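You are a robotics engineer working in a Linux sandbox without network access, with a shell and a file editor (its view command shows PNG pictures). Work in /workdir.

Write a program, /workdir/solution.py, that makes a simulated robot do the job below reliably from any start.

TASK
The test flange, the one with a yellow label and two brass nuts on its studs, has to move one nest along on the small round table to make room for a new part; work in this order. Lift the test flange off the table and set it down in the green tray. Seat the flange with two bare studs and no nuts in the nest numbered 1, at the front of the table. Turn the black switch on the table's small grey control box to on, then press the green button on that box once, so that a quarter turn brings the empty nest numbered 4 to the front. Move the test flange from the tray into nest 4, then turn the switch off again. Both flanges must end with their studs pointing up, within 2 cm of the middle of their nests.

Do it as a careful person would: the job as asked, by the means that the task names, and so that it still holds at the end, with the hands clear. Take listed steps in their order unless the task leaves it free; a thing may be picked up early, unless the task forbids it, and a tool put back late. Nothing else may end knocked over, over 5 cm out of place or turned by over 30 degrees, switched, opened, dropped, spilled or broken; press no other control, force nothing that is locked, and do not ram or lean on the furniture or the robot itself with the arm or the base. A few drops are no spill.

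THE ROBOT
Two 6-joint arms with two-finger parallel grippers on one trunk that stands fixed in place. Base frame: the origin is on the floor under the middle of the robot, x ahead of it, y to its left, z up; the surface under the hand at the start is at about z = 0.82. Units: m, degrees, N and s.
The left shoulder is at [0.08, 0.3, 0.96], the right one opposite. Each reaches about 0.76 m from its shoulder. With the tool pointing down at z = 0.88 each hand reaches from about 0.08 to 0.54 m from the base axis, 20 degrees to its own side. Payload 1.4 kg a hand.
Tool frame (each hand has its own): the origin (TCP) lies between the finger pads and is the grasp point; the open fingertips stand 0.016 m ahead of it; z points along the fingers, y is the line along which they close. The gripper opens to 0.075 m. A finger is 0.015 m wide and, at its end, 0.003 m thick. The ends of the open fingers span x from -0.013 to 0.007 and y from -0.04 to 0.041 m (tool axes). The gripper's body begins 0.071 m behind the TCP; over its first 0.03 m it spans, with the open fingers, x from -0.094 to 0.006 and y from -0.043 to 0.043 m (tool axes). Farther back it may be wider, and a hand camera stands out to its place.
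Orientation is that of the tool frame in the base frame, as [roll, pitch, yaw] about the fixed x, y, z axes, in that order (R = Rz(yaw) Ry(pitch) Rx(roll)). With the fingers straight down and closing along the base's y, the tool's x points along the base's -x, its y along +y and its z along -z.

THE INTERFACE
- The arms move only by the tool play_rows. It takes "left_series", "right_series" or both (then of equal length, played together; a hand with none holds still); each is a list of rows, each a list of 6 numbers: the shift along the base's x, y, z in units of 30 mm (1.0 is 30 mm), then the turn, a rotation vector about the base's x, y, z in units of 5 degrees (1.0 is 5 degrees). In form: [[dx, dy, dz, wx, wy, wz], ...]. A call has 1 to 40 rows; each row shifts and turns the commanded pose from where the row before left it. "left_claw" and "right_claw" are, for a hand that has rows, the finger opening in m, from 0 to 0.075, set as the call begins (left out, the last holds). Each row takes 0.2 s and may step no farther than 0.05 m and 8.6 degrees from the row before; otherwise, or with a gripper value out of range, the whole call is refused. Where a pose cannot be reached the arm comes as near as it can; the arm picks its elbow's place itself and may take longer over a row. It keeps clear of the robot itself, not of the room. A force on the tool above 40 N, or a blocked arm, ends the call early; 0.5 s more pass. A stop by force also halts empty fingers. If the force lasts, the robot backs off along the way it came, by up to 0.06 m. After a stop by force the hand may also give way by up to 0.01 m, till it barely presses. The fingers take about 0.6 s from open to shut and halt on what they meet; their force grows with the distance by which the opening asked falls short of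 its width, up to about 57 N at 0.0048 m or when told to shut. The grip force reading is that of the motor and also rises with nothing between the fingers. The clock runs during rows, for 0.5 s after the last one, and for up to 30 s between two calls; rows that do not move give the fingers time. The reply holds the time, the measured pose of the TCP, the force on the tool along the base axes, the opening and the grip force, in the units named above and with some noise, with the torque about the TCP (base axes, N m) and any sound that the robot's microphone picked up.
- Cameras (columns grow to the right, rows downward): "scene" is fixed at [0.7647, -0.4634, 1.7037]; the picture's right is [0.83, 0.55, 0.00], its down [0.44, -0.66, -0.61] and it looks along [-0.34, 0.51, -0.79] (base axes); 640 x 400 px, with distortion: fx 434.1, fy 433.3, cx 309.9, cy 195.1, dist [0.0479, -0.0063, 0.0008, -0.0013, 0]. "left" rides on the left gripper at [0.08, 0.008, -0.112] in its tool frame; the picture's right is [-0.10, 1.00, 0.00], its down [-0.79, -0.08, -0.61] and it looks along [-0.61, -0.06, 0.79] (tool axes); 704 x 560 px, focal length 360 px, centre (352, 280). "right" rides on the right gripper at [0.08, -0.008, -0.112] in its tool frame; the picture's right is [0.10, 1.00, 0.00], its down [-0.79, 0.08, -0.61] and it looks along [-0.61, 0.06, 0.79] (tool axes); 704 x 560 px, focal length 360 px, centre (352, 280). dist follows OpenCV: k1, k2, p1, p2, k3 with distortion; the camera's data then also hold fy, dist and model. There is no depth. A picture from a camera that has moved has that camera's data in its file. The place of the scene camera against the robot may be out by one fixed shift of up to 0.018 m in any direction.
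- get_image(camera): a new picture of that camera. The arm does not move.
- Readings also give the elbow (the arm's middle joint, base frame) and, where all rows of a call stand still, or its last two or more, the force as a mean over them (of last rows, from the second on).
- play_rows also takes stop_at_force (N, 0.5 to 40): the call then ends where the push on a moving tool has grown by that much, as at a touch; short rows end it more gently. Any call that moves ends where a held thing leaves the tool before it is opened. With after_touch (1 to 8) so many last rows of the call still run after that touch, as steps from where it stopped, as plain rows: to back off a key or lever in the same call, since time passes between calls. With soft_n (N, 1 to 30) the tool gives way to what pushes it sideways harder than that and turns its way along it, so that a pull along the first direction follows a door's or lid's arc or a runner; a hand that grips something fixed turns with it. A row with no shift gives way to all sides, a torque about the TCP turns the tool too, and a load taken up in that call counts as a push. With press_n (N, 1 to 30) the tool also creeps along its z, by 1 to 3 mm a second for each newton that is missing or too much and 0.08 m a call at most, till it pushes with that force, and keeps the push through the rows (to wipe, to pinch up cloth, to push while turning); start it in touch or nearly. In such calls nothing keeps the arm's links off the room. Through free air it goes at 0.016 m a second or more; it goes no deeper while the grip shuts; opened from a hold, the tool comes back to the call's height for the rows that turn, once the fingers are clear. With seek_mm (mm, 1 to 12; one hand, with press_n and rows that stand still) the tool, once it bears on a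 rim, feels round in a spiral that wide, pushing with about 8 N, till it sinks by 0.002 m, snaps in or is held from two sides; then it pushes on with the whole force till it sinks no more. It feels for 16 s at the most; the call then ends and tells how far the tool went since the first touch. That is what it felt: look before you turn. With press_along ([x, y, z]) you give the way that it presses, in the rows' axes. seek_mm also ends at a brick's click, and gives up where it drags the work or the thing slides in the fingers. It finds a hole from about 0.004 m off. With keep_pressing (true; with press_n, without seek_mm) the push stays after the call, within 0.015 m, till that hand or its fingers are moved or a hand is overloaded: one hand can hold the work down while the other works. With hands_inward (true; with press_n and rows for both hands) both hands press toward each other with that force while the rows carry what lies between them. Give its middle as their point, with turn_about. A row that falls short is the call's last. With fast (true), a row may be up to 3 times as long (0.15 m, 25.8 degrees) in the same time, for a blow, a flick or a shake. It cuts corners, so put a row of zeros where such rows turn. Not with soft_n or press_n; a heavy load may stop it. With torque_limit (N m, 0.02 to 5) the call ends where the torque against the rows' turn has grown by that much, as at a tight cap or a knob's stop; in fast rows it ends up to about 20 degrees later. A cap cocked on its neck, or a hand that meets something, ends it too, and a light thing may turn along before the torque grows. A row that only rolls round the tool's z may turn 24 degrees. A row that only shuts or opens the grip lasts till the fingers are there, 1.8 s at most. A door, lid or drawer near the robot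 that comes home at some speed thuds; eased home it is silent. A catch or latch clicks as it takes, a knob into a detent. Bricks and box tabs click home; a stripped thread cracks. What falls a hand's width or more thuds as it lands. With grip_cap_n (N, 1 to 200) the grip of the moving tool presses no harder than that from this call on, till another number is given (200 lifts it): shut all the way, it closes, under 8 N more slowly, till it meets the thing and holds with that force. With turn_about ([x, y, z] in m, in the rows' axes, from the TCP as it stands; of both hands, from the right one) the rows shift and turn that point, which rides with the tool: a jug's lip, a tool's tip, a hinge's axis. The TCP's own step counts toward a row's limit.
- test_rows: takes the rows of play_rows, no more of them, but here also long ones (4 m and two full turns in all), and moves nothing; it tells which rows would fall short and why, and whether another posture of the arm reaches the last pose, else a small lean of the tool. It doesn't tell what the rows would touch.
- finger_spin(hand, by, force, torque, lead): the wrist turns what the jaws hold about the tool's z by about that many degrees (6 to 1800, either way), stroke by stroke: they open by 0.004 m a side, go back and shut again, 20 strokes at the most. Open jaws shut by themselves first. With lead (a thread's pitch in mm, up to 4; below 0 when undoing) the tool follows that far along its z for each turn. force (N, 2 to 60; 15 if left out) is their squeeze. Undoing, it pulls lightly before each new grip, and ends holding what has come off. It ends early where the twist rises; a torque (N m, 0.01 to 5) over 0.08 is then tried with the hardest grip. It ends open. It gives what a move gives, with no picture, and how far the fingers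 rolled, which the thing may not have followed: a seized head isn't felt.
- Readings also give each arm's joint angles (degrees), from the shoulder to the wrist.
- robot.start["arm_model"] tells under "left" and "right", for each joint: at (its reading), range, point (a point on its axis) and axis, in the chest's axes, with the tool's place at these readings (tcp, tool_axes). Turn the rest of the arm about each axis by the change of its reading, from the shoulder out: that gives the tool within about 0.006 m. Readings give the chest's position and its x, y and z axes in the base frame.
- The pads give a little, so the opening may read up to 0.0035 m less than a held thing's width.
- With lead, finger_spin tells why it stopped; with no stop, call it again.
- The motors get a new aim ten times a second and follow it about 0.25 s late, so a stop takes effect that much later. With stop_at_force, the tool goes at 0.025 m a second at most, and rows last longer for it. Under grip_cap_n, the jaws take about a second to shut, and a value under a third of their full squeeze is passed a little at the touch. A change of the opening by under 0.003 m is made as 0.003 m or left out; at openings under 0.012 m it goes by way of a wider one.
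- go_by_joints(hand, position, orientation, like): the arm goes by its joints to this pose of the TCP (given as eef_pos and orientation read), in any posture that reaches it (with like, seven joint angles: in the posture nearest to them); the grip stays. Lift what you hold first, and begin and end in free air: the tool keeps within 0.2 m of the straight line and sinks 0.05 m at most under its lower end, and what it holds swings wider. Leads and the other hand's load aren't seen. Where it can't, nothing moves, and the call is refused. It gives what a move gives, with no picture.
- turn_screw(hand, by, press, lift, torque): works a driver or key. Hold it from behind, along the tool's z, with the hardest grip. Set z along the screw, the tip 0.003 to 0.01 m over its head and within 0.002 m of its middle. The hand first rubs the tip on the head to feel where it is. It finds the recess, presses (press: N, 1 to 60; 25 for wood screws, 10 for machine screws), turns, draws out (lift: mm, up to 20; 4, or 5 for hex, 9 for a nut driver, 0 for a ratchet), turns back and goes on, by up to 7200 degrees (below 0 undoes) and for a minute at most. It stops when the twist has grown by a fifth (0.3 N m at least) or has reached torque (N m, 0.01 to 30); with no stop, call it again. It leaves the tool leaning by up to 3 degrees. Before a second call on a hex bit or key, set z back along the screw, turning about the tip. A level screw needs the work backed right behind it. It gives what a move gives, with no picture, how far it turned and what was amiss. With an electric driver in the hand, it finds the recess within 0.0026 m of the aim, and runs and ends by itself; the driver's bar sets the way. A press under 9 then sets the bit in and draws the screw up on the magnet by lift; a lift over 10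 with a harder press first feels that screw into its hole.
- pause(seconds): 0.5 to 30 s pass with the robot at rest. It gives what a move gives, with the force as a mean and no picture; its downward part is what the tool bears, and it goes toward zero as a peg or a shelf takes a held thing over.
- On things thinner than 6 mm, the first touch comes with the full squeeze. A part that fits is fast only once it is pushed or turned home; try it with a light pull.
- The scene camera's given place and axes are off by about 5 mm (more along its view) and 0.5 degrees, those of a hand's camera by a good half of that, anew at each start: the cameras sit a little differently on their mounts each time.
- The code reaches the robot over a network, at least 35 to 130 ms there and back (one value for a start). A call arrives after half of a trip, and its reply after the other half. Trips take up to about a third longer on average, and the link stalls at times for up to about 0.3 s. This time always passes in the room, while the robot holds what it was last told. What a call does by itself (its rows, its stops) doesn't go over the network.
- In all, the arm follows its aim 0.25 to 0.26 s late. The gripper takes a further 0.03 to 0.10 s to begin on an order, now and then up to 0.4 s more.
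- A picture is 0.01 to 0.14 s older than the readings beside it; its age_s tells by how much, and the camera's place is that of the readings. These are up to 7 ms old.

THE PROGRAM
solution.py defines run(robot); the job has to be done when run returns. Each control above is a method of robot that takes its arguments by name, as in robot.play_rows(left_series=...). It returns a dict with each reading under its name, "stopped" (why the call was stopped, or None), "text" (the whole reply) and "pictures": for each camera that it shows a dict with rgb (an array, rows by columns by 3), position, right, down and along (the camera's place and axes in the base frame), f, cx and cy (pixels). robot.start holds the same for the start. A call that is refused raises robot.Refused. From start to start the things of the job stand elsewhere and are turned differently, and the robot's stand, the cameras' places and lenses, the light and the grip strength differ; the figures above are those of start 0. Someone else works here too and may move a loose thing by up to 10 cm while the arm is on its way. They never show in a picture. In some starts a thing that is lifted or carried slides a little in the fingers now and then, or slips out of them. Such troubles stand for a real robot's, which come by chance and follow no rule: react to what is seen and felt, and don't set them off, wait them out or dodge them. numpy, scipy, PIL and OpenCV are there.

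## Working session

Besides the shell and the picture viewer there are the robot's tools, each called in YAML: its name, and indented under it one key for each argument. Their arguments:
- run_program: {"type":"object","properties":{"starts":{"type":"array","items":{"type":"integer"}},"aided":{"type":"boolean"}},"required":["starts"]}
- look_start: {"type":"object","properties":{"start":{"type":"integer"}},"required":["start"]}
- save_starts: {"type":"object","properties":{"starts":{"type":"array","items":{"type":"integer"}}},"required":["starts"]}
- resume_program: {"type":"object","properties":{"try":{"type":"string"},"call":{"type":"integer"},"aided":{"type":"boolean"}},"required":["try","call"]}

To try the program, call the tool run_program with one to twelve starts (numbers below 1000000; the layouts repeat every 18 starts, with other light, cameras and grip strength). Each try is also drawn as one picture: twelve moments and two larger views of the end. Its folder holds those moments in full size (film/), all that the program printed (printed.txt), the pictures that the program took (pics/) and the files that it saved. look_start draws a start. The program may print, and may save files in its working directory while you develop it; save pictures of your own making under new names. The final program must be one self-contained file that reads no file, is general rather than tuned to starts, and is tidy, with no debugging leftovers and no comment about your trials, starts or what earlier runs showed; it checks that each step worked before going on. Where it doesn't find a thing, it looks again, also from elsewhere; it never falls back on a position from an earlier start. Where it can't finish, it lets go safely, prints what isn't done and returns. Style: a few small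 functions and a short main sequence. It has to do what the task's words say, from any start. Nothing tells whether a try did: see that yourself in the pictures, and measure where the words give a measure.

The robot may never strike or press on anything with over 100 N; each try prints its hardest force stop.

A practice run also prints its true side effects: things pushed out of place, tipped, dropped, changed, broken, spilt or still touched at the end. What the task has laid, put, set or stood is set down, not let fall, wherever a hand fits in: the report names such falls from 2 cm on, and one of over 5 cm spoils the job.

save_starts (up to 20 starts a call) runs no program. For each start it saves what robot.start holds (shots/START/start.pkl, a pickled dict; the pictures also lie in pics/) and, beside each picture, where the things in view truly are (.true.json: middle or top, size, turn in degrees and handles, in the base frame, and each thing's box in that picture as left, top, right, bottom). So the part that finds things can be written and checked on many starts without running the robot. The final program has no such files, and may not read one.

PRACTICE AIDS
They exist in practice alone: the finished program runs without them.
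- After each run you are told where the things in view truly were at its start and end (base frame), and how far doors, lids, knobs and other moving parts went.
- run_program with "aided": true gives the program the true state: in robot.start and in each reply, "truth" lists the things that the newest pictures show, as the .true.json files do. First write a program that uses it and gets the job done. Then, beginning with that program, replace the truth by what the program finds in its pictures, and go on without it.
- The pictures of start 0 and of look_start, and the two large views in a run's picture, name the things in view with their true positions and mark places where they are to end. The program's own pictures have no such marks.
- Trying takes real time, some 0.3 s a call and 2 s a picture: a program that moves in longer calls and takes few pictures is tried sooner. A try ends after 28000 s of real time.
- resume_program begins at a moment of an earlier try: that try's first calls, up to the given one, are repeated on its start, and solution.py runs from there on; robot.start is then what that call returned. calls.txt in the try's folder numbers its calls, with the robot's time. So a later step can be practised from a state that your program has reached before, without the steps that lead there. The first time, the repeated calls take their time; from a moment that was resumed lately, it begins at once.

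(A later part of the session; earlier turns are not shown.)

```bash
mkdir -p /workdir/dev && cd /workdir/dev && cat > kin.py <<'EOF'
import numpy as np
from scipy.spatial.transform import Rotation as Rot
def rv(v): return Rot.from_rotvec(v).as_matrix()
def logR(R): return Rot.from_matrix(R).as_rotvec()
def tool_R(heading, lean, roll=0.0):
    """fingers down, leaned outward by lean, toward heading (deg)"""
    return Rot.from_euler('ZY',[heading,180-lean],degrees=True).as_matrix() @ Rot.from_euler('z',roll,degrees=True).as_matrix()
class Kin:
    def __init__(s, start, hand):
        m=start['arm_model'][hand]; keep=[0,1,3,4,5,6]
        s.c=np.array(start['chest position'])
        s.q0=np.radians(m['at'])[keep]; s.rng=np.radians(m['range'])[keep]
        s.p=np.array(m['point'])[keep]+s.c; s.a=np.array(m['axis'])[keep]; s.a/=np.linalg.norm(s.a,axis=1)[:,None]
        s.tcp=np.array(m['tcp'])+s.c; s.R0=Rot.from_matrix(np.array(m['tool_axes']).T).as_matrix()
    def fk(s,q,jac=False):
        R=np.eye(3); t=np.zeros(3); P=[];A=[]
        for i in range(6):
            P.append(R@s.p[i]+t); A.append(R@s.a[i])
            Ri=rv(s.a[i]*(q[i]-s.q0[i])); t=t+R@(s.p[i]-Ri@s.p[i]); R=R@Ri
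        p=R@s.tcp+t
        if jac:
            A=np.array(A);P=np.array(P)
            return p,R@s.R0,np.vstack([np.cross(A,p-P).T,A.T]),P
        return p,R@s.R0
    def ik(s,p,R,q=None,n=80):
        q=s.q0.copy() if q is None else q.copy()
        W=np.array([1,1,1,.2,.2,.2])
        for _ in range(n):
            pp,RR,J,_=s.fk(q,True); e=np.r_[p-pp,logR(R@RR.T)]*W
            if np.abs(e).max()<1e-5: break
            J=J*W[:,None]; d=np.linalg.solve(J.T@J+1e-5*np.eye(6),J.T@e); d*=min(1,.3/np.abs(d).max())
            q=np.clip(q+d,s.rng[:,0],s.rng[:,1])
        return q,np.linalg.norm(e)
EOF
python3 -c "
from kin import *
import pickle
s=pickle.load(open('../shots/0/start.pkl','rb'))
L=Kin(s,'left');Rr=Kin(s,'right')
print(tool_R(0,0).round(2)); print(L.R0.round(2))
for K,name,pts in ((L,'L',[(0.587,0.071),(0.587,0.021),(0.637,0.071),(0.637,0.021),(0.687,0.071),(0.687,0.021),(0.716,0.034),(0.723,0.114),(0.716,-0.02)]),(Rr,'R',[(0.587,-0.021),(0.637,-0.021),(0.687,-0.021),(0.687,-0.071)])):
  for x,y in pts:
    az=np.degrees(np.arctan2(y-K.p[0][1],x-K.p[0][0]))
    for lean in range(0,80,1):
        q,e=K.ik(np.array([x,y,0.912]),tool_R(az,lean))
        if e<1e-4: print(name,x,y,round(az),lean,np.degrees(q).round()); break
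for x,y in [(0.32,0.2),(0.4,0.25),(0.45,0.38),(0.47,0.12)]:
  for lean in (30,45,55,60):
    K=L;az=np.degrees(np.arctan2(y-K.p[0][1],x-K.p[0][0]))
    q,e=K.ik(np.array([x,y,0.848]),tool_R(az,lean)); print(x,y,lean,round(e,4),np.degrees(q).round())
print('switch')
for x,y in [(0.531,-0.198),(0.581,-0.198),(0.631,-0.198),(0.631,-0.248)]:
  for hd in (-90,-60,-45,-30,0,30,45,60,90):
    for lean in range(-60,80,2):
        q,e=Rr.ik(np.array([x,y,0.885]),tool_R(hd,lean))
        if e<1e-4: print(x,y,hd,lean,np.degrees(q).round()); break
    else: print(x,y,hd,'none')
"
cd ..; python3 -c "
import cv2,numpy as np
ims=[cv2.resize(cv2.imread(f'shots/{i}/pics/000_scene.png')[y:y+130,x:x+160],None,fx=4,fy=4,interpolation=cv2.INTER_CUBIC) for i,x,y in ((12,180,270),(15,110,240),(7,260,20),(14,190,0))]
cv2.imwrite('v/a.png',np.vstack([np.hstack(ims[:2]),np.hstack(ims[2:])]))"
```

```text
[[-1.  0.  0.]
 [ 0.  1.  0.]
 [-0.  0. -1.]]
[[-1.    0.01 -0.  ]
 [ 0.01  1.   -0.01]
 [ 0.   -0.01 -1.  ]]
L 0.587 0.071 -23 28 [23. 65. 22. 65. 90. -0.]
L 0.587 0.021 -28 33 [28. 64. 25. 58. 90. -0.]
L 0.637 0.071 -22 38 [22. 68. 19. 55. 90. -0.]
L 0.637 0.021 -26 43 [26. 67. 25. 46. 90. -0.]
L 0.687 0.071 -20 49 [20. 70. 21. 40. 90. -0.]
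L 0.687 0.021 -24 54 [24. 70. 24. 31. 90. -0.]
L 0.716 0.034 -22 60 [22. 72. 25. 23. 90. -0.]
L 0.723 0.114 -16 54 [16. 76. 14. 37. 90. -0.]
L 0.716 -0.02 -26 66 [26. 79. 17. 19. 90. -0.]
R 0.587 -0.021 28 33 [28. 65. 25. 58. 90.  0.]
R 0.637 -0.021 26 43 [26. 67. 24. 46. 90.  0.]
R 0.687 -0.021 24 54 [24. 70. 24. 31. 90.  0.]
R 0.687 -0.071 20 49 [20. 70. 21. 40. 90.  0.]
0.32 0.2 30 0.0 [ 21.  -7. 145.  11.  90.  -0.]
0.32 0.2 45 0.0 [ 21. -16. 160. -10.  90.  -0.]
0.32 0.2 55 0.0 [ 21. -17. 170. -28.  90.  -0.]
0.32 0.2 60 0.0 [ 21. -15. 175. -39.  90.  -0.]
0.4 0.25 30 0.0 [  8.   7. 131.  12.  90.  -0.]
0.4 0.25 45 0.0 [  8.   1. 147. -13.  90.  -0.]
0.4 0.25 55 0.0 [  8.   0. 157. -32.  90.  -0.]
0.4 0.25 60 0.0 [  8.   2. 161. -43.  90.  -0.]
0.45 0.38 30 0.0 [-12.  18. 118.  14.  90.  -0.]
0.45 0.38 45 0.0 [-12.  12. 135. -11.  90.  -0.]
0.45 0.38 55 0.0 [-12.  11. 144. -30.  90.  -0.]
0.45 0.38 60 0.0 [-12.  12. 149. -41.  90.  -0.]
0.47 0.12 30 0.0 [ 24.  27. 104.  19.  90.  -0.]
0.47 0.12 45 0.0 [ 24.  21. 122.  -8.  90.  -0.]
0.47 0.12 55 0.0 [ 24.  19. 132. -27.  90.  -0.]
0.47 0.12 60 0.0 [ 24.  20. 137. -37.  90.  -0.]
switch
0.531 -0.198 -90 -60 [-8. 62. 60. 71. 31. 75.]
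0.531 -0.198 -60 -4 [ 6. 63. 31. 87. 86. 66.]
0.531 -0.198 -45 2 [ 9. 62. 31. 85. 92. 54.]
0.531 -0.198 -30 4 [10. 63. 31. 84. 93. 40.]
0.531 -0.198 0 6 [12. 61. 33. 80. 91. 12.]
0.531 -0.198 30 6 [ 13.  61.  34.  80.  88. -17.]
0.531 -0.198 45 4 [ 14.  65.  26.  85.  88. -31.]
0.531 -0.198 60 4 [ 15.  61.  33.  83.  87. -45.]
0.531 -0.198 90 -8 [ 20.  62.  33.  87.  98. -70.]
0.581 -0.198 -90 none
0.581 -0.198 -60 30 [ 16.  67.  23.  82. 119.  74.]
0.581 -0.198 -45 22 [ 13.  64.  28.  76. 109.  56.]
0.581 -0.198 -30 18 [ 12.  67.  22.  77. 102.  40.]
0.581 -0.198 0 16 [11. 68. 19. 77. 93. 11.]
0.581 -0.198 30 18 [ 11.  61.  34.  68.  84. -18.]
0.581 -0.198 45 18 [ 11.  64.  28.  73.  80. -33.]
0.581 -0.198 60 20 [ 10.  64.  28.  75.  75. -48.]
0.581 -0.198 90 none
0.631 -0.198 -90 none
0.631 -0.198 -60 72 [ 24.  76.  22.  65. 161.  73.]
0.631 -0.198 -45 40 [ 17.  72.  16.  70. 124.  55.]
0.631 -0.198 -30 32 [ 14.  71.  17.  68. 111.  39.]
0.631 -0.198 0 28 [11. 65. 28. 59. 95. 10.]
0.631 -0.198 30 28 [  9.  69.  20.  65.  80. -19.]
0.631 -0.198 45 32 [  7.  64.  30.  59.  71. -33.]
0.631 -0.198 60 38 [  5.  65.  29.  62.  60. -49.]
0.631 -0.198 90 none
0.631 -0.248 -90 none
0.631 -0.248 -60 50 [ 15.  72.  19.  71. 138.  67.]
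0.631 -0.248 -45 36 [ 10.  65.  30.  63. 119.  49.]
0.631 -0.248 -30 30 [  8.  65.  29.  62. 108.  34.]
0.631 -0.248 0 26 [ 6. 66. 26. 63. 92.  5.]
0.631 -0.248 30 28 [  3.  64.  29.  61.  78. -24.]
0.631 -0.248 45 30 [  2.  70.  18.  69.  70. -39.]
0.631 -0.248 60 38 [ -1.  67.  25.  67.  58. -55.]
0.631 -0.248 90 none
```

View /workdir/v/a.png

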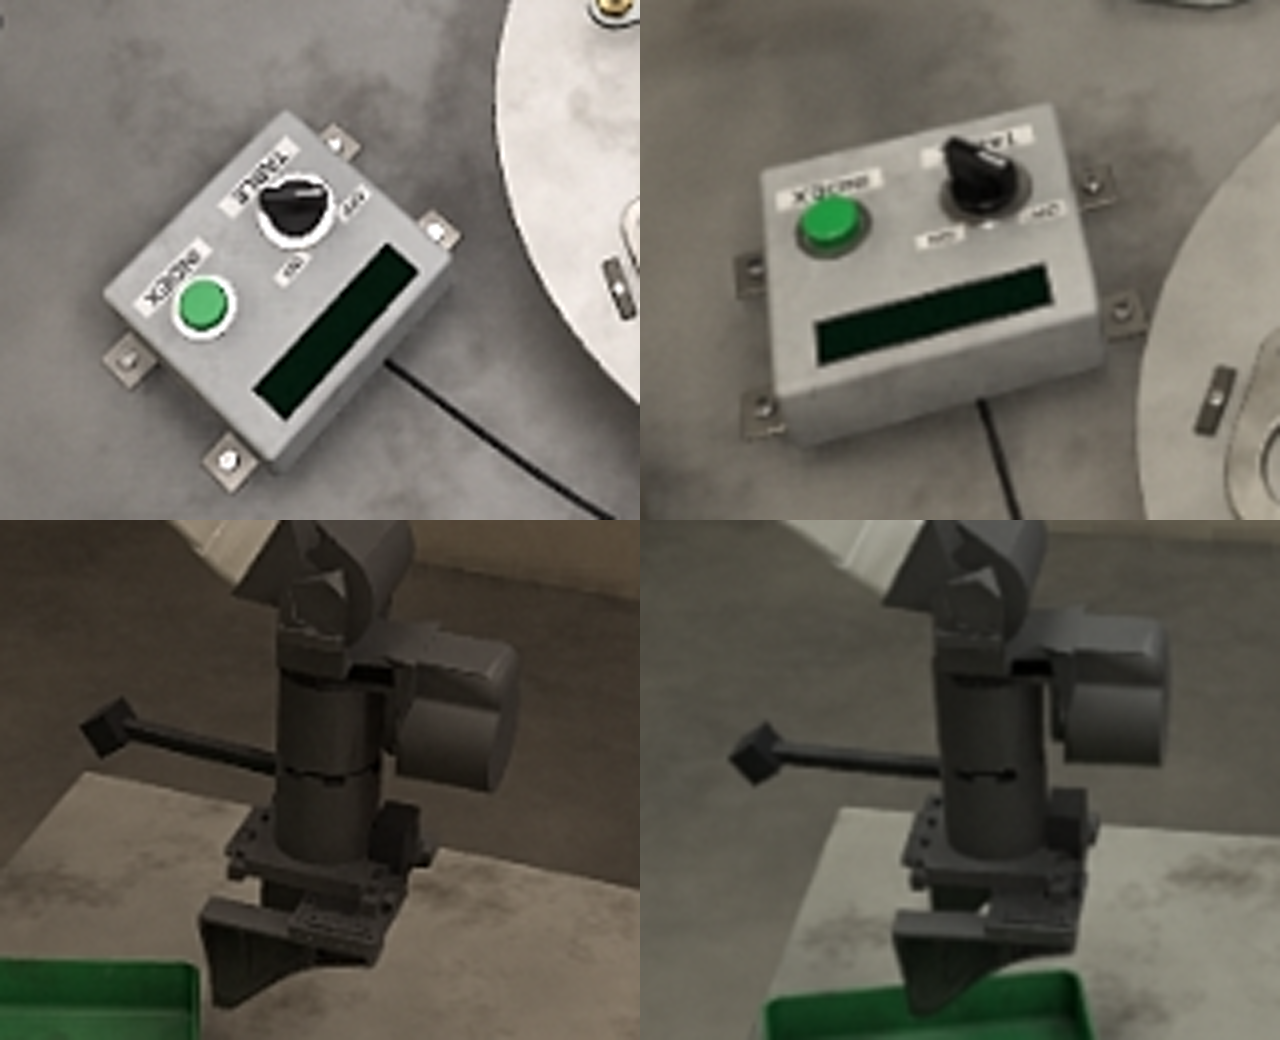

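```bash
cd /workdir/dev && cat > explib.py <<'EOF'
import pickle, time
LOG=[]
class A:
    def __init__(s,robot,hand):
        s.r=robot; s.h=hand; s.k=Kin(robot.start,hand); s.last=robot.start
        s.p,s.R=s.read()
    def read(s):
        return np.array(s.last[s.h+'_eef_pos']), Rot.from_euler('xyz',s.last[s.h+'_orientation'],degrees=True).as_matrix()
    def az(s,p): return np.degrees(np.arctan2(p[1]-s.k.p[0][1],p[0]-s.k.p[0][0]))
    def go(s,p,R=None,step=0.03,turn=6,claw=None,tail=1,tag='',**kw):
        R=s.R if R is None else R; p=np.array(p,float)
        d=p-s.p; w=np.degrees(logR(R@s.R.T)); n=int(max(1,np.ceil(np.linalg.norm(d)/step),np.ceil(np.linalg.norm(w)/turn)))
        rows=[list(np.r_[d/n/0.03,w/n/5])]*n+[[0.]*6]*tail
        a={s.h+'_series':rows}
        if claw is not None: a[s.h+'_claw']=claw
        t=time.time()
        s.last=s.r.play_rows(**a,**kw); s.p,s.R=p,R
        s.report(tag,time.time()-t)
        return s.last
    def report(s,tag,dt=0):
        pm,Rm=s.read(); L=s.last
        print(f"{s.h[0]} {tag} t={L['time_s']:.1f} cmd={s.p.round(4)} err={((pm-s.p)*1000).round(1)} rot={np.degrees(logR(Rm@s.R.T)).round(1)} F={L[s.h+'_ft_force']} open={L[s.h+'_opening']} g={L[s.h+'_finger_force']} q={L[s.h+'_joint angles']} stop={L['stopped']} pics={list(L.get('pictures',{}))} {dt:.1f}s")
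def snap(robot,cam,tag):
    t=time.time(); r=robot.get_image(camera=cam); LOG.append((tag,cam,r)); print('snap',len(LOG)-1,tag,cam,round(time.time()-t,1)); return r
def dump():
    pickle.dump(LOG,open('log.pkl','wb'))
def truth(start,name,key='centre'):
    for t in start['truth']:
        if t['name']==name and key in t: return np.array(t[key])
EOF
cat > e1.py <<'EOF'
def run(robot):
    print(robot.start.keys(), type(robot.start['truth']))
    print(robot.start['truth'])
    L=A(robot,'left');R=A(robot,'right')
    r=L.go(L.p+[0,0,0.12]); print(r['text']); print(r.keys())
    R.go(R.p+[0,0,0.12])
    L.go(L.p); L.go(L.p)
    r=snap(robot,'left','up'); print(r['text']); print(r.keys()); snap(robot,'right','up')
    L.go([0.50,0.12,1.05],tool_R(-22,10)); snap(robot,'left','over')
    L.go([0.58,0.09,1.05],tool_R(-22,25)); snap(robot,'left','over2')
    L.go([0.64,0.088,0.99],tool_R(-20,45)); snap(robot,'left','near')
    L.go([0.65,0.086,0.95],tool_R(-20,52)); snap(robot,'left','near2')
    R.go([0.42,-0.2,1.0],tool_R(15,0)); snap(robot,'right','bare')
    R.go([0.58,-0.22,1.0],tool_R(10,20)); snap(robot,'right','box')
    R.go([0.60,-0.23,0.94],tool_R(45,40)); snap(robot,'right','box2')
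    R.go([0.45,-0.15,1.0],tool_R(45,20))
    L.go([0.45,0.06,0.98],tool_R(-20,52))
    R.go([0.42,-0.10,0.99],tool_R(70,45)); snap(robot,'right','side'); snap(robot,'scene','side')
    dump()
EOF
cat kin.py explib.py e1.py > ../solution.py
```

```text
(no output)
```

run_program:
  starts: [1]
  aided: true

```text
start 1: the program ran to its end; ended at 23 s after 25 calls; force stops 0; side effects: none; picture: runs/002_start1/film.png
truly, at the start (base frame, m): studded test flange middle [0.688, 0.03, 0.905], turned -90.0 degrees; green tray top [0.456, 0.172, 0.823], turned 40.0 degrees; bare studded flange middle [0.465, -0.113, 0.837], turned -90.0 degrees; round table nest one top [0.687, 0.025, 0.888], turned -90.0 degrees; round table power switch middle [0.631, -0.198, 0.872], turned to 0.0 degrees (shut 0.0, open 90.0); round table index button middle [0.631, -0.259, 0.865], slid to -0.0 (shut 0.0, open 0.004); round table nest four top [0.815, 0.153, 0.888], turned 180.0 degrees; green tray middle [0.456, 0.172, 0.84], turned 40.0 degrees; brass nut middle [0.688, 0.076, 0.898], turned -90.0 degrees; brass nut middle [0.688, -0.016, 0.898], turned -90.0 degrees; stud middle [0.741, -0.528, 0.827], turned -25.0 degrees
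truly, at the end (base frame, m): studded test flange middle [0.688, 0.03, 0.905], turned -90.0 degrees; green tray top [0.456, 0.172, 0.823], turned 40.0 degrees; bare studded flange middle [0.465, -0.113, 0.837], turned -90.0 degrees; round table nest one top [0.687, 0.025, 0.888], turned -90.0 degrees; round table power switch middle [0.631, -0.198, 0.872], turned to 0.0 degrees (shut 0.0, open 90.0); round table index button middle [0.631, -0.259, 0.865], slid to -0.0 (shut 0.0, open 0.004); round table nest four top [0.815, 0.153, 0.888], turned 180.0 degrees; green tray middle [0.456, 0.172, 0.84], turned 40.0 degrees; brass nut middle [0.688, -0.016, 0.898], turned -90.0 degrees; brass nut middle [0.688, 0.076, 0.898], turned -90.0 degrees
truly, parts that move: round table power switch turns from 0 (shut) to 90 (open) degrees: 0 at the start, 0 to 0 on the way, 0 at the end; round table index button slides from 0 (shut) to 4 (open) mm: -0 at the start, -0 to -0 on the way, -0 at the end; small round table turns from 0 (shut) to 360 (open) degrees: -0 at the start, -0 to -0 on the way, -0 at the end
p=None pics=[] 2.6s
l  t=4.3 cmd=[0.3964 0.3003 1.0062] err=[-0.6 -0.3 -0.4] rot=[-0.  -0.  -0.1] F=[-3.2, 0.3, -2.9] open=0.0751 g=0.2 q=[0.3, 25.2, 0.0, 67.8, 87.2, 90.5, -0.3] stop=None pics=[] 1.4s
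l  t=5.3 cmd=[0.3964 0.3003 1.0062] err=[-0.6 -0.3 -0.3] rot=[-0.  -0.  -0.1] F=[-4.0, -0.1, -1.0] open=0.0751 g=0.2 q=[0.3, 25.2, 0.0, 67.7, 87.2, 90.5, -0.3] stop=None pics=[] 1.4s
snap 0 up left 2.6
taken
dict_keys(['stopped', 'text', 'taken', 'truth', 'pictures'])
snap 1 up right 1.6
l  t=6.5 cmd=[0.5  0.12 1.05] err=[-92.4 159.  -38.7] rot=[ 2.2  8.  18.8] F=[-4.4, 0.9, -3.2] open=0.0751 g=0.1 q=[3.6, 26.7, 0.0, 63.9, 87.5, 90.4, 0.4] stop=None pics=[] 1.5s
snap 2 over left 1.7
l  t=8.0 cmd=[0.58 0.09 1.05] err=[-91.6 160.  -37.7] rot=[-2.1  9.8 17.7] F=[3.6, 0.8, 3.4] open=0.0751 g=0.1 q=[5.0, 33.6, 0.0, 52.8, 77.5, 86.2, 2.2] stop=None pics=[] 1.9s
snap 3 over2 left 1.8
l  t=9.6 cmd=[0.64  0.088 0.99 ] err=[-90.6 157.  -44.5] rot=[-7.7 12.5 14.6] F=[7.4, -1.3, 2.6] open=0.0751 g=0.0 q=[2.9, 27.5, 0.0, 82.6, 35.2, 80.7, 4.5] stop=None pics=[] 2.4s
snap 4 near left 2.5
l  t=10.9 cmd=[0.65  0.086 0.95 ] err=[-91.  157.4 -43.3] rot=[-9.2 12.9 13. ] F=[4.2, -0.2, 0.7] open=0.0751 g=0.1 q=[2.3, 26.7, 0.0, 96.4, 15.2, 78.8, 5.3] stop=None pics=[] 2.2s
snap 5 near2 left 2.3
r  t=12.1 cmd=[ 0.42 -0.2   1.  ] err=[-10.7 -35.2   0.5] rot=[-0.1 -0.5 -4.7] F=[-5.1, -2.0, -1.9] open=0.0751 g=0.0 q=[10.5, 29.5, 0.0, 62.5, 87.5, 90.2, 0.2] stop=None pics=[] 1.8s
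snap 6 bare right 1.5
r  t=13.8 cmd=[ 0.58 -0.22  1.  ] err=[-48.7 -29.9   1.2] rot=[ 0.3  3.7 -3.7] F=[-4.7, -0.1, 0.1] open=0.0751 g=0.1 q=[5.8, 50.9, 0.0, 25.1, 87.6, 89.1, -0.2] stop=None pics=[] 2.5s
snap 7 box right 2.0
r  t=16.2 cmd=[ 0.6  -0.23  0.94] err=[-45.8 -29.5  -7. ] rot=[-1.2  5.  -3.5] F=[6.1, 0.3, 1.6] open=0.0751 g=0.0 q=[-0.6, 34.3, 0.0, 73.7, 45.5, 65.5, -35.4] stop=None pics=[] 3.9s
snap 8 box2 right 2.8
r  t=18.4 cmd=[ 0.45 -0.15  1.  ] err=[-44.4 -29.1  -5.6] rot=[-1.8  3.8 -3.2] F=[2.9, -0.2, 0.9] open=0.0751 g=0.0 q=[18.4, 16.5, 0.0, 81.6, 67.6, 82.5, -22.2] stop=None pics=[] 3.8s
l  t=20.6 cmd=[0.45 0.06 0.98] err=[-87.3 157.5 -38.2] rot=[-9.9 11.9 12.8] F=[2.7, 0.4, 1.4] open=0.0751 g=0.0 q=[10.4, -18.6, 0.0, 137.6, 17.4, 83.9, 11.6] stop=None pics=[] 3.9s
r  t=22.6 cmd=[ 0.42 -0.1   0.99] err=[-44.5 -30.5  -3.1] rot=[-3.1  4.2 -3.5] F=[3.5, 1.1, 1.5] open=0.0751 g=0.0 q=[18.5, 0.3, 0.0, 107.3, 44.0, 59.5, -39.0] stop=None pics=[] 3.3s
snap 9 side right 2.3
snap 10 side scene 1.4
```

```bash
cd /workdir/runs/002_start1; ls . pics film; cut -c1-600 printed.txt | head -32; head -30 calls.txt | cut -c1-400
```

```text
.:
calls.txt
film
film.png
log.pkl
pics
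printed.txt
solution.py

film:
00_0s.png
01_5s.png
02_5s.png
03_11s.png
04_11s.png
05_16s.png
06_16s.png
07_23s.png
08_23s.png
09_23s.png
10_23s.png
11_23s.png

pics:
000_left.json
000_left.png
000_right.json
000_right.png
000_scene.json
000_scene.png
006_left.json
006_left.png
007_right.json
007_right.png
009_left.json
009_left.png
011_left.json
011_left.png
013_left.json
013_left.png
016_left.json
016_left.png
018_right.json
018_right.png
020_right.json
020_right.png
023_right.json
023_right.png
028_right.json
028_right.png
029_scene.json
029_scene.png
dict_keys(['stopped', 'text', 'time_s', 'left_eef_pos', 'left_orientation', 'left_ft_force', 'left_wrist_torque', 'left_opening', 'left_finger_force', 'left_joint angles', 'left_elbow', 'right_eef_pos', 'right_orientation', 'right_ft_force', 'right_wrist_torque', 'right_opening', 'right_finger_force', 'right_joint angles', 'right_elbow', 'chest position', 'chest axes', 'truth', 'pictures', 'arm_model']) <class 'list'>
[{'name': 'studded test flange', 'centre': [0.688, 0.03, 0.905], 'size': [0.118, 0.071, 0.034], 'yaw': -90.0, 'tilt': 0, 'foot_top_z': [0.888, 0.922]}, {'name': 'green tray', 'top': [0.456, 0.172, 0.823], 'size': [0.244, 0.174], 'yaw': 40.0}, {'name': 'bare studded flange', 'centre': [0.465, -0.113, 0.837], 'size': [0.118, 0.071, 0.034], 'yaw': -90.0, 'tilt': 0, 'foot_top_z': [0.82, 0.854]}, {'name': 'round table nest one', 'top': [0.687, 0.025, 0.888], 'size': [0.128, 0.08], 'yaw': -90.0}, {'name': 'round table power switch', 'centre': [0.631, -0.198, 0.872], 'handles': [[0.631, -0.198, 0.878
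l  t=1.6 cmd=[0.3964 0.3003 1.0062] err=[-0.8 -0.3 -0.5] rot=[ 0.   0.1 -0.1] F=[-4.3, -0.2, -3.1] open=0.0751 g=0.1 q=[0.3, 25.2, 0.0, 67.8, 87.2, 90.5, -0.3] stop=None pics=[] 2.4s
time_s: 1.6
left_eef_pos: [0.3956, 0.3, 1.0057]
left_orientation: [179.5, -0.2, 179.4]
left_ft_force: [-4.3, -0.2, -3.1]
left_wrist_torque: [0.0, -0.04, 0.04]
left_opening: 0.0751
left_finger_force: 0.1
left_joint angles: [0.3, 25.2, 0.0, 67.8, 87.2, 90.5, -0.3]
left_elbow: [0.193, 0.299, 1.199]
right_eef_pos: [0.3966, -0.303, 0.8847]
right_orientation: [-179.7, 0.0, 180.0]
right_ft_force: [0.0, -0.4, 0.3]
right_wrist_torque: [-0.03, 0.03, -0.03]
right_opening: 0.0751
right_finger_force: 0.1
right_joint angles: [-0.3, 26.7, 0.0, 93.4, 59.9, 90.3, -0.3]
right_elbow: [0.1991, -0.301, 1.196]
left joints allow a turn about the tool's z of: [120.0, -120.0]
chest position: [0.0001, 0.0001, 0.9598]
chest axes: [[1.0, 0.0, 0.0], [0.0, 1.0, 0.0], [0.0, 0.0, 1.0]]
dict_keys(['stopped', 'text', 'time_s', 'left_eef_pos', 'left_orientation', 'left_ft_force', 'left_wrist_torque', 'left_opening', 'left_finger_force', 'left_joint angles', 'left_elbow', 'right_eef_pos', 'right_orientation', 'right_ft_force', 'right_wrist_torque', 'right_opening', 'right_finger_force', 'right_joint angles', 'right_elbow', "left joints allow a turn about the tool's z of", 'chest position', 'chest axes', 'truth', 'pictures'])
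r  t=3.4 cmd=[ 0.3966 -0.3028  1.0047] err=[-1.4  0.2 -1.3] rot=[-0.   0.3  0.1] F=[-6.9, -0.6, -4.9] open=0.0751 g=0.1 q=[-0.2, 25.1, 0.0, 68.5, 86.7, 90.3, -0.3] stop=None pics=[] 2.6s
l  t=4.3 cmd=[0.3964 0.3003 1.0062] err=[-0.6 -0.3 -0.4] rot=[-0.  -0.  -0.1] F=[-3.2, 0.3, -2.9] open=0.0751 g=0.2 q=[0.3, 25.2, 0.0, 67.8, 87.2, 90.5, -0.3] stop=None pics=[] 1.4s
l  t=5.3 cmd=[0.3964 0.3003 1.0062] err=[-0.6 -0.3 -0.3] rot=[-0.  -0.  -0.1] F=[-4.0, -0.1, -1.0] open=0.0751 g=0.2 q=[0.3, 25.2, 0.0, 67.7, 87.2, 90.5, -0.3] stop=None pics=[] 1.4s
snap 0 up left 2.6
taken
dict_keys(['stopped', 'text', 'taken', 'truth', 'pictures'])
snap 1 up right 1.6
l  t=6.5 cmd=[0.5  0.12 1.05] err=[-92.4 159.  -38.7] rot=[ 2.2  8.  18.8] F=[-4.4, 0.9, -3.2] open=0.0751 g=0.1 q=[3.6, 26.7, 0.0, 63.9, 87.5, 90.4, 0.4] stop=None pics=[] 1.5s
1 1.6 s play_rows
2 3.4 s play_rows
3 4.3 s play_rows
4 5.3 s play_rows
5 5.4 s get_image
6 5.5 s get_image
7 6.5 s play_rows
8 6.5 s get_image
9 8.0 s play_rows
10 8.0 s get_image
11 9.6 s play_rows
12 9.7 s get_image
13 10.9 s play_rows
14 10.9 s get_image
15 12.1 s play_rows
16 12.2 s get_image
17 13.8 s play_rows
18 14.0 s get_image
19 16.2 s play_rows
20 16.2 s get_image
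21 18.4 s play_rows
22 20.6 s play_rows
23 22.6 s play_rows
24 22.7 s get_image
25 22.8 s get_image
```

```bash
cd /workdir/dev && cat > explib.py <<'EOF'
import pickle, time
LOG=[]
class A:
    def __init__(s,robot,hand):
        s.r=robot; s.h=hand; s.k=Kin(robot.start,hand); s.last=robot.start
        s.p,s.R=s.read()
    def read(s):
        return np.array(s.last[s.h+'_eef_pos']), Rot.from_euler('xyz',s.last[s.h+'_orientation'],degrees=True).as_matrix()
    def q(s): return np.radians(s.last[s.h+'_joint angles'])[[0,1,3,4,5,6]]
    def az(s,p): return np.degrees(np.arctan2(p[1]-s.k.p[0][1],p[0]-s.k.p[0][0]))
    def pose(s,p,lean=0,heading=None):
        p=np.array(p,float); h=s.az(p) if heading is None else heading
        for l in np.arange(lean,85,1.0):
            q,e=s.k.ik(p,tool_R(h,l))
            if e<1e-4 and q[3]<np.radians(84) and q[2]>np.radians(25): 
                if l!=lean: print('lean raised to',l)
                return p,tool_R(h,l)
        raise Exception('unreachable %s'%p)
    def jgo(s,p,R,tag='',tail=1,claw=None,**kw):
        q0,_=s.k.ik(s.p,s.R,s.q()); q1,e=s.k.ik(p,R); assert e<1e-3
        n=int(max(2,np.ceil(np.linalg.norm(p-s.p)/0.033),np.ceil(np.linalg.norm(np.degrees(logR(R@s.R.T)))/6)))
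        rows=[]
        for i in range(1,n+1):
            pp,RR=s.k.fk(q0+(q1-q0)*i/n)
            rows.append(list(np.r_[(pp-s.p)/0.03,np.degrees(logR(RR@s.R.T))/5])); s.p,s.R=pp,RR
        a={s.h+'_series':rows+[[0.]*6]*tail}
        if claw is not None: a[s.h+'_claw']=claw
        t=time.time(); s.last=s.r.play_rows(**a,**kw); s.report(tag,time.time()-t)
    def go(s,p,R=None,step=0.03,turn=6,claw=None,tail=1,tag='',**kw):
        R=s.R if R is None else R; p=np.array(p,float)
        d=p-s.p; w=np.degrees(logR(R@s.R.T)); n=int(max(1,np.ceil(np.linalg.norm(d)/step),np.ceil(np.linalg.norm(w)/turn)))
        rows=[list(np.r_[d/n/0.03,w/n/5])]*n+[[0.]*6]*tail
        a={s.h+'_series':rows}
        if claw is not None: a[s.h+'_claw']=claw
        t=time.time()
        s.last=s.r.play_rows(**a,**kw); s.p,s.R=p,R
        s.report(tag,time.time()-t)
        return s.last
    def report(s,tag,dt=0):
        pm,Rm=s.read(); L=s.last
        extra=[l for l in L['text'].split('\n') if not l.startswith(('left_','right_','chest','time_s','left joints allow','right joints allow'))]
        print(f"{s.h[0]} {tag} t={L['time_s']:.1f} cmd={s.p.round(4)} err={((pm-s.p)*1000).round(1)} rot={np.degrees(logR(Rm@s.R.T)).round(1)} F={L[s.h+'_ft_force']} op={L[s.h+'_opening']} g={L[s.h+'_finger_force']} q={np.degrees(s.q()).round().astype(int)} fk={((s.k.fk(s.q())[0]-pm)*1000).round(1)} {L['stopped'] or ''} {extra or ''}")
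    def snap(s,tag,cam=None):
        r=s.r.get_image(camera=cam or s.h); LOG.append(dict(tag=tag,cam=cam or s.h,pic=r['pictures'][cam or s.h],truth=r.get('truth'),state={k:v for k,v in s.last.items() if k not in('pictures','text')})); return r
def dump():
    pickle.dump(LOG,open('log.pkl','wb'))
def truth(start,name,key='centre'):
    for t in start['truth']:
        if t['name']==name and key in t: return np.array(t[key])
EOF
cat > e1.py <<'EOF'
def run(robot):
    L=A(robot,'left');R=A(robot,'right')
    L.jgo(*L.pose(L.p+[0,0,0.12]))
    R.jgo(*R.pose(R.p+[0,0,0.12]))
    L.jgo(*L.pose([0.50,0.12,1.05],10)); L.snap('over')
    L.jgo(*L.pose([0.58,0.09,1.0],25)); L.snap('over2')
    L.jgo(*L.pose([0.64,0.088,0.97],45)); L.snap('near')
    L.jgo(*L.pose([0.65,0.086,0.935],50)); L.snap('near2')
    R.jgo(*R.pose([0.42,-0.2,0.98])); R.snap('bare')
    R.jgo(*R.pose([0.58,-0.22,0.97],20)); R.snap('box')
    R.jgo(*R.pose([0.60,-0.23,0.93],40,45)); R.snap('box2')
    R.jgo(*R.pose([0.45,-0.2,1.0],20,45))
    L.jgo(*L.pose([0.62,0.08,1.0],52))
    L.jgo(*L.pose([0.50,0.08,0.98],52,0))
    R.jgo(*R.pose([0.44,-0.05,1.0],45,85)); R.snap('side'); R.snap('side','scene')
    L.go(L.p,claw=0.01,tail=3); R.snap('side2'); L.snap('shut')
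    dump()
EOF
cat kin.py explib.py e1.py > ../solution.py
```

```text
(no output)
```

run_program:
  starts: [1]
  aided: true

```text
start 1: the program ran to its end; ended at 25 s after 25 calls; force stops 0; side effects: none; picture: runs/003_start1/film.png
truly, at the start (base frame, m): studded test flange middle [0.688, 0.03, 0.905], turned -90.0 degrees; green tray top [0.456, 0.172, 0.823], turned 40.0 degrees; bare studded flange middle [0.465, -0.113, 0.837], turned -90.0 degrees; round table nest one top [0.687, 0.025, 0.888], turned -90.0 degrees; round table power switch middle [0.631, -0.198, 0.872], turned to 0.0 degrees (shut 0.0, open 90.0); round table index button middle [0.631, -0.259, 0.865], slid to -0.0 (shut 0.0, open 0.004); round table nest four top [0.815, 0.153, 0.888], turned 180.0 degrees; green tray middle [0.456, 0.172, 0.84], turned 40.0 degrees; brass nut middle [0.688, 0.076, 0.898], turned -90.0 degrees; brass nut middle [0.688, -0.016, 0.898], turned -90.0 degrees; stud middle [0.741, -0.528, 0.827], turned -25.0 degrees
truly, at the end (base frame, m): studded test flange middle [0.688, 0.03, 0.905], turned -90.0 degrees; green tray top [0.456, 0.172, 0.823], turned 40.0 degrees; bare studded flange middle [0.465, -0.113, 0.837], turned -90.0 degrees; round table nest one top [0.687, 0.025, 0.888], turned -90.0 degrees; round table power switch middle [0.631, -0.198, 0.872], turned to 0.0 degrees (shut 0.0, open 90.0); round table index button middle [0.631, -0.259, 0.865], slid to -0.0 (shut 0.0, open 0.004); round table nest four top [0.815, 0.153, 0.888], turned 180.0 degrees; green tray middle [0.456, 0.172, 0.84], turned 40.0 degrees; brass nut middle [0.688, 0.076, 0.898], turned -90.0 degrees; brass nut middle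 [0.688, -0.016, 0.898], turned -90.0 degrees; small round table middle [0.815, 0.025, 0.882], turned to -0.0 degrees (shut 0.0, open 360.0); steel flange middle [0.815, -0.1, 0.891], turned 0.0 degrees
truly, parts that move: round table power switch turns from 0 (shut) to 90 (open) degrees: 0 at the start, 0 to 0 on the way, 0 at the end; round table index button slides from 0 (shut) to 4 (open) mm: -0 at the start, -0 to -0 on the way, -0 at the end; small round table turns from 0 (shut) to 360 (open) degrees: -0 at the start, -0 to -0 on the way, -0 at the end; scale power button slides from 0 (shut) to 4 (open) mm: -0 at the start, -0 to -0 on the way, -0 at the end; scale tare button slides from 0 (shut) to 4 (open) mm: -0 at the start, -0 to -0 on the way, -0 at the end
lean raised to 3.0
l  t=1.6 cmd=[0.3964 0.3003 1.0062] err=[-0.4 -0.2 -5.5] rot=[ 0.3  1.  -0.2] F=[-0.9, -0.4, -1.3] op=0.0751 g=0.0 q=[ 0 23 72 83 90  0] fk=[-0.   0.3  0. ]  
lean raised to 3.0
r  t=3.2 cmd=[ 0.3966 -0.3028  1.0047] err=[-1.  -0.9 -5.8] rot=[-0.3  0.9  0.3] F=[-0.2, 0.1, -2.8] op=0.0751 g=0.1 q=[ 0 22 73 82 90  0] fk=[0.3 0.3 0.1]  
lean raised to 25.0
l  t=5.6 cmd=[0.5  0.12 1.05] err=[-2.4  0.1  2.2] rot=[-0.2  0.1 -0.1] F=[-3.2, 1.3, -2.9] op=0.0751 g=0.0 q=[22 42 30 83 90  0] fk=[ 0.2 -0.2 -0.6]  
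lean raised to 35.0
l  t=7.2 cmd=[0.58 0.09 1.  ] err=[-2.3 -1.2  7.6] rot=[-0.4 -0.4 -0.2] F=[-5.5, 2.3, -2.1] op=0.0751 g=0.1 q=[22 51 29 65 90  0] fk=[ 0.3  0.2 -0. ]  
l  t=8.6 cmd=[0.64  0.088 0.97 ] err=[-1.9 -2.3  1.6] rot=[-0.2 -0.  -0.1] F=[-1.2, -0.2, -0.1] op=0.0751 g=0.1 q=[20 53 39 43 90  0] fk=[-0.2  0.1  0.2]  
l  t=9.9 cmd=[0.65  0.086 0.935] err=[ -0.9  -2.2 -10.1] rot=[ 0.3  1.2 -0.2] F=[8.0, -3.2, 0.2] op=0.0751 g=0.0 q=[20 51 56 25 90  0] fk=[ 0.6  0.4 -0.5]  
lean raised to 2.0
r  t=11.6 cmd=[ 0.42 -0.2   0.98] err=[-1.   0.   1.8] rot=[-0.  -0.2  0.2] F=[-5.6, -2.1, -3.0] op=0.0751 g=0.0 q=[16 32 63 83 90  0] fk=[-0.  -0.  -0.4]  
lean raised to 24.0
r  t=13.5 cmd=[ 0.58 -0.22  0.97] err=[-1.3  1.9  4.8] rot=[-0.1 -0.2  0.2] F=[6.0, 1.5, 1.9] op=0.0751 g=0.0 q=[ 9 54 27 75 90  0] fk=[-0.2 -0.  -0.7]  
r  t=15.7 cmd=[ 0.6  -0.23  0.93] err=[ 0.2  0.5 -6.6] rot=[-0.3  1.1 -0.3] F=[5.9, -0.4, 1.1] op=0.0751 g=0.1 q=[  2  44  62  44  65 -35] fk=[ 0.4 -0.2  0.2]  
r  t=17.8 cmd=[ 0.45 -0.2   1.  ] err=[ 2.1 -0.4 -4.7] rot=[-0.   0.3  0.2] F=[1.0, -1.1, -0.3] op=0.0751 g=0.0 q=[ 13  22  74  67  80 -30] fk=[0.2 0.3 0.1]  
l  t=19.3 cmd=[0.62 0.08 1.  ] err=[ 3.9  0.3 -5.4] rot=[-0.   0.1  0.1] F=[5.1, -1.2, 0.9] op=0.0751 g=0.1 q=[21 40 60 28 90  0] fk=[ 0.3  0.6 -0.4]  
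l  t=20.9 cmd=[0.5  0.08 0.98] err=[ 0.8 -0.4 -4.6] rot=[ 0.4  0.5 -0.5] F=[4.7, -2.6, 1.0] op=0.0751 g=0.0 q=[ 33  18  96  19 115  22] fk=[ 0.4 -0.   0.1]  
r  t=23.3 cmd=[ 0.44 -0.05  1.  ] err=[ 0.4 -2.6  3.7] rot=[-0.2 -0.2 -0.4] F=[-0.3, -0.8, 1.2] op=0.0751 g=0.0 q=[ 24  23  78  54  52 -52] fk=[ 0.2 -0.1 -0.1]  
l  t=25.2 cmd=[0.5  0.08 0.98] err=[ 0.6 -0.  -4.8] rot=[ 0.4  0.5 -0.4] F=[3.5, -2.9, 0.5] op=0.0104 g=0.0 q=[ 33  18  96  19 115  22] fk=[ 0.4  0.1 -0.3]
```

```bash
cd /workdir && cat > dev/sheet.py <<'EOF'
import sys,pickle,cv2,numpy as np
def sheet(ims,cols,out,scale=1.0):
    H=max(i.shape[0] for i in ims);W=max(i.shape[1] for i in ims)
    ims=[np.pad(i,((0,H-i.shape[0]),(0,W-i.shape[1]),(0,0))) for i in ims]
    while len(ims)%cols: ims.append(np.zeros_like(ims[0]))
    m=np.vstack([np.hstack(ims[i:i+cols]) for i in range(0,len(ims),cols)])
    if scale!=1: m=cv2.resize(m,None,fx=scale,fy=scale,interpolation=cv2.INTER_AREA if scale<1 else cv2.INTER_CUBIC)
    cv2.imwrite(out,m)
if __name__=='__main__':
    L=pickle.load(open(sys.argv[1]+'/log.pkl','rb')); idx=eval(sys.argv[2]); cols=int(sys.argv[3]); sc=float(sys.argv[4]) if len(sys.argv)>4 else 1
    ims=[]
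    for i in idx:
        im=L[i]['pic']['rgb'][:,:,::-1].copy()
        if L[i]['cam']!='scene': im=im[::-1,::-1].copy()
        cv2.putText(im,f"{i} {L[i]['tag']}",(5,22),0,0.7,(0,255,255),2); ims.append(im)
    sheet(ims,cols,'/workdir/v/a.png' if len(sys.argv)<6 else sys.argv[5],sc)
EOF
python3 dev/sheet.py runs/003_start1 "[0,1,2,3]" 2; python3 dev/sheet.py runs/003_start1 "[4,5,6,7,9,10]" 2 1 v/b.png
```

```text
(no output)
```

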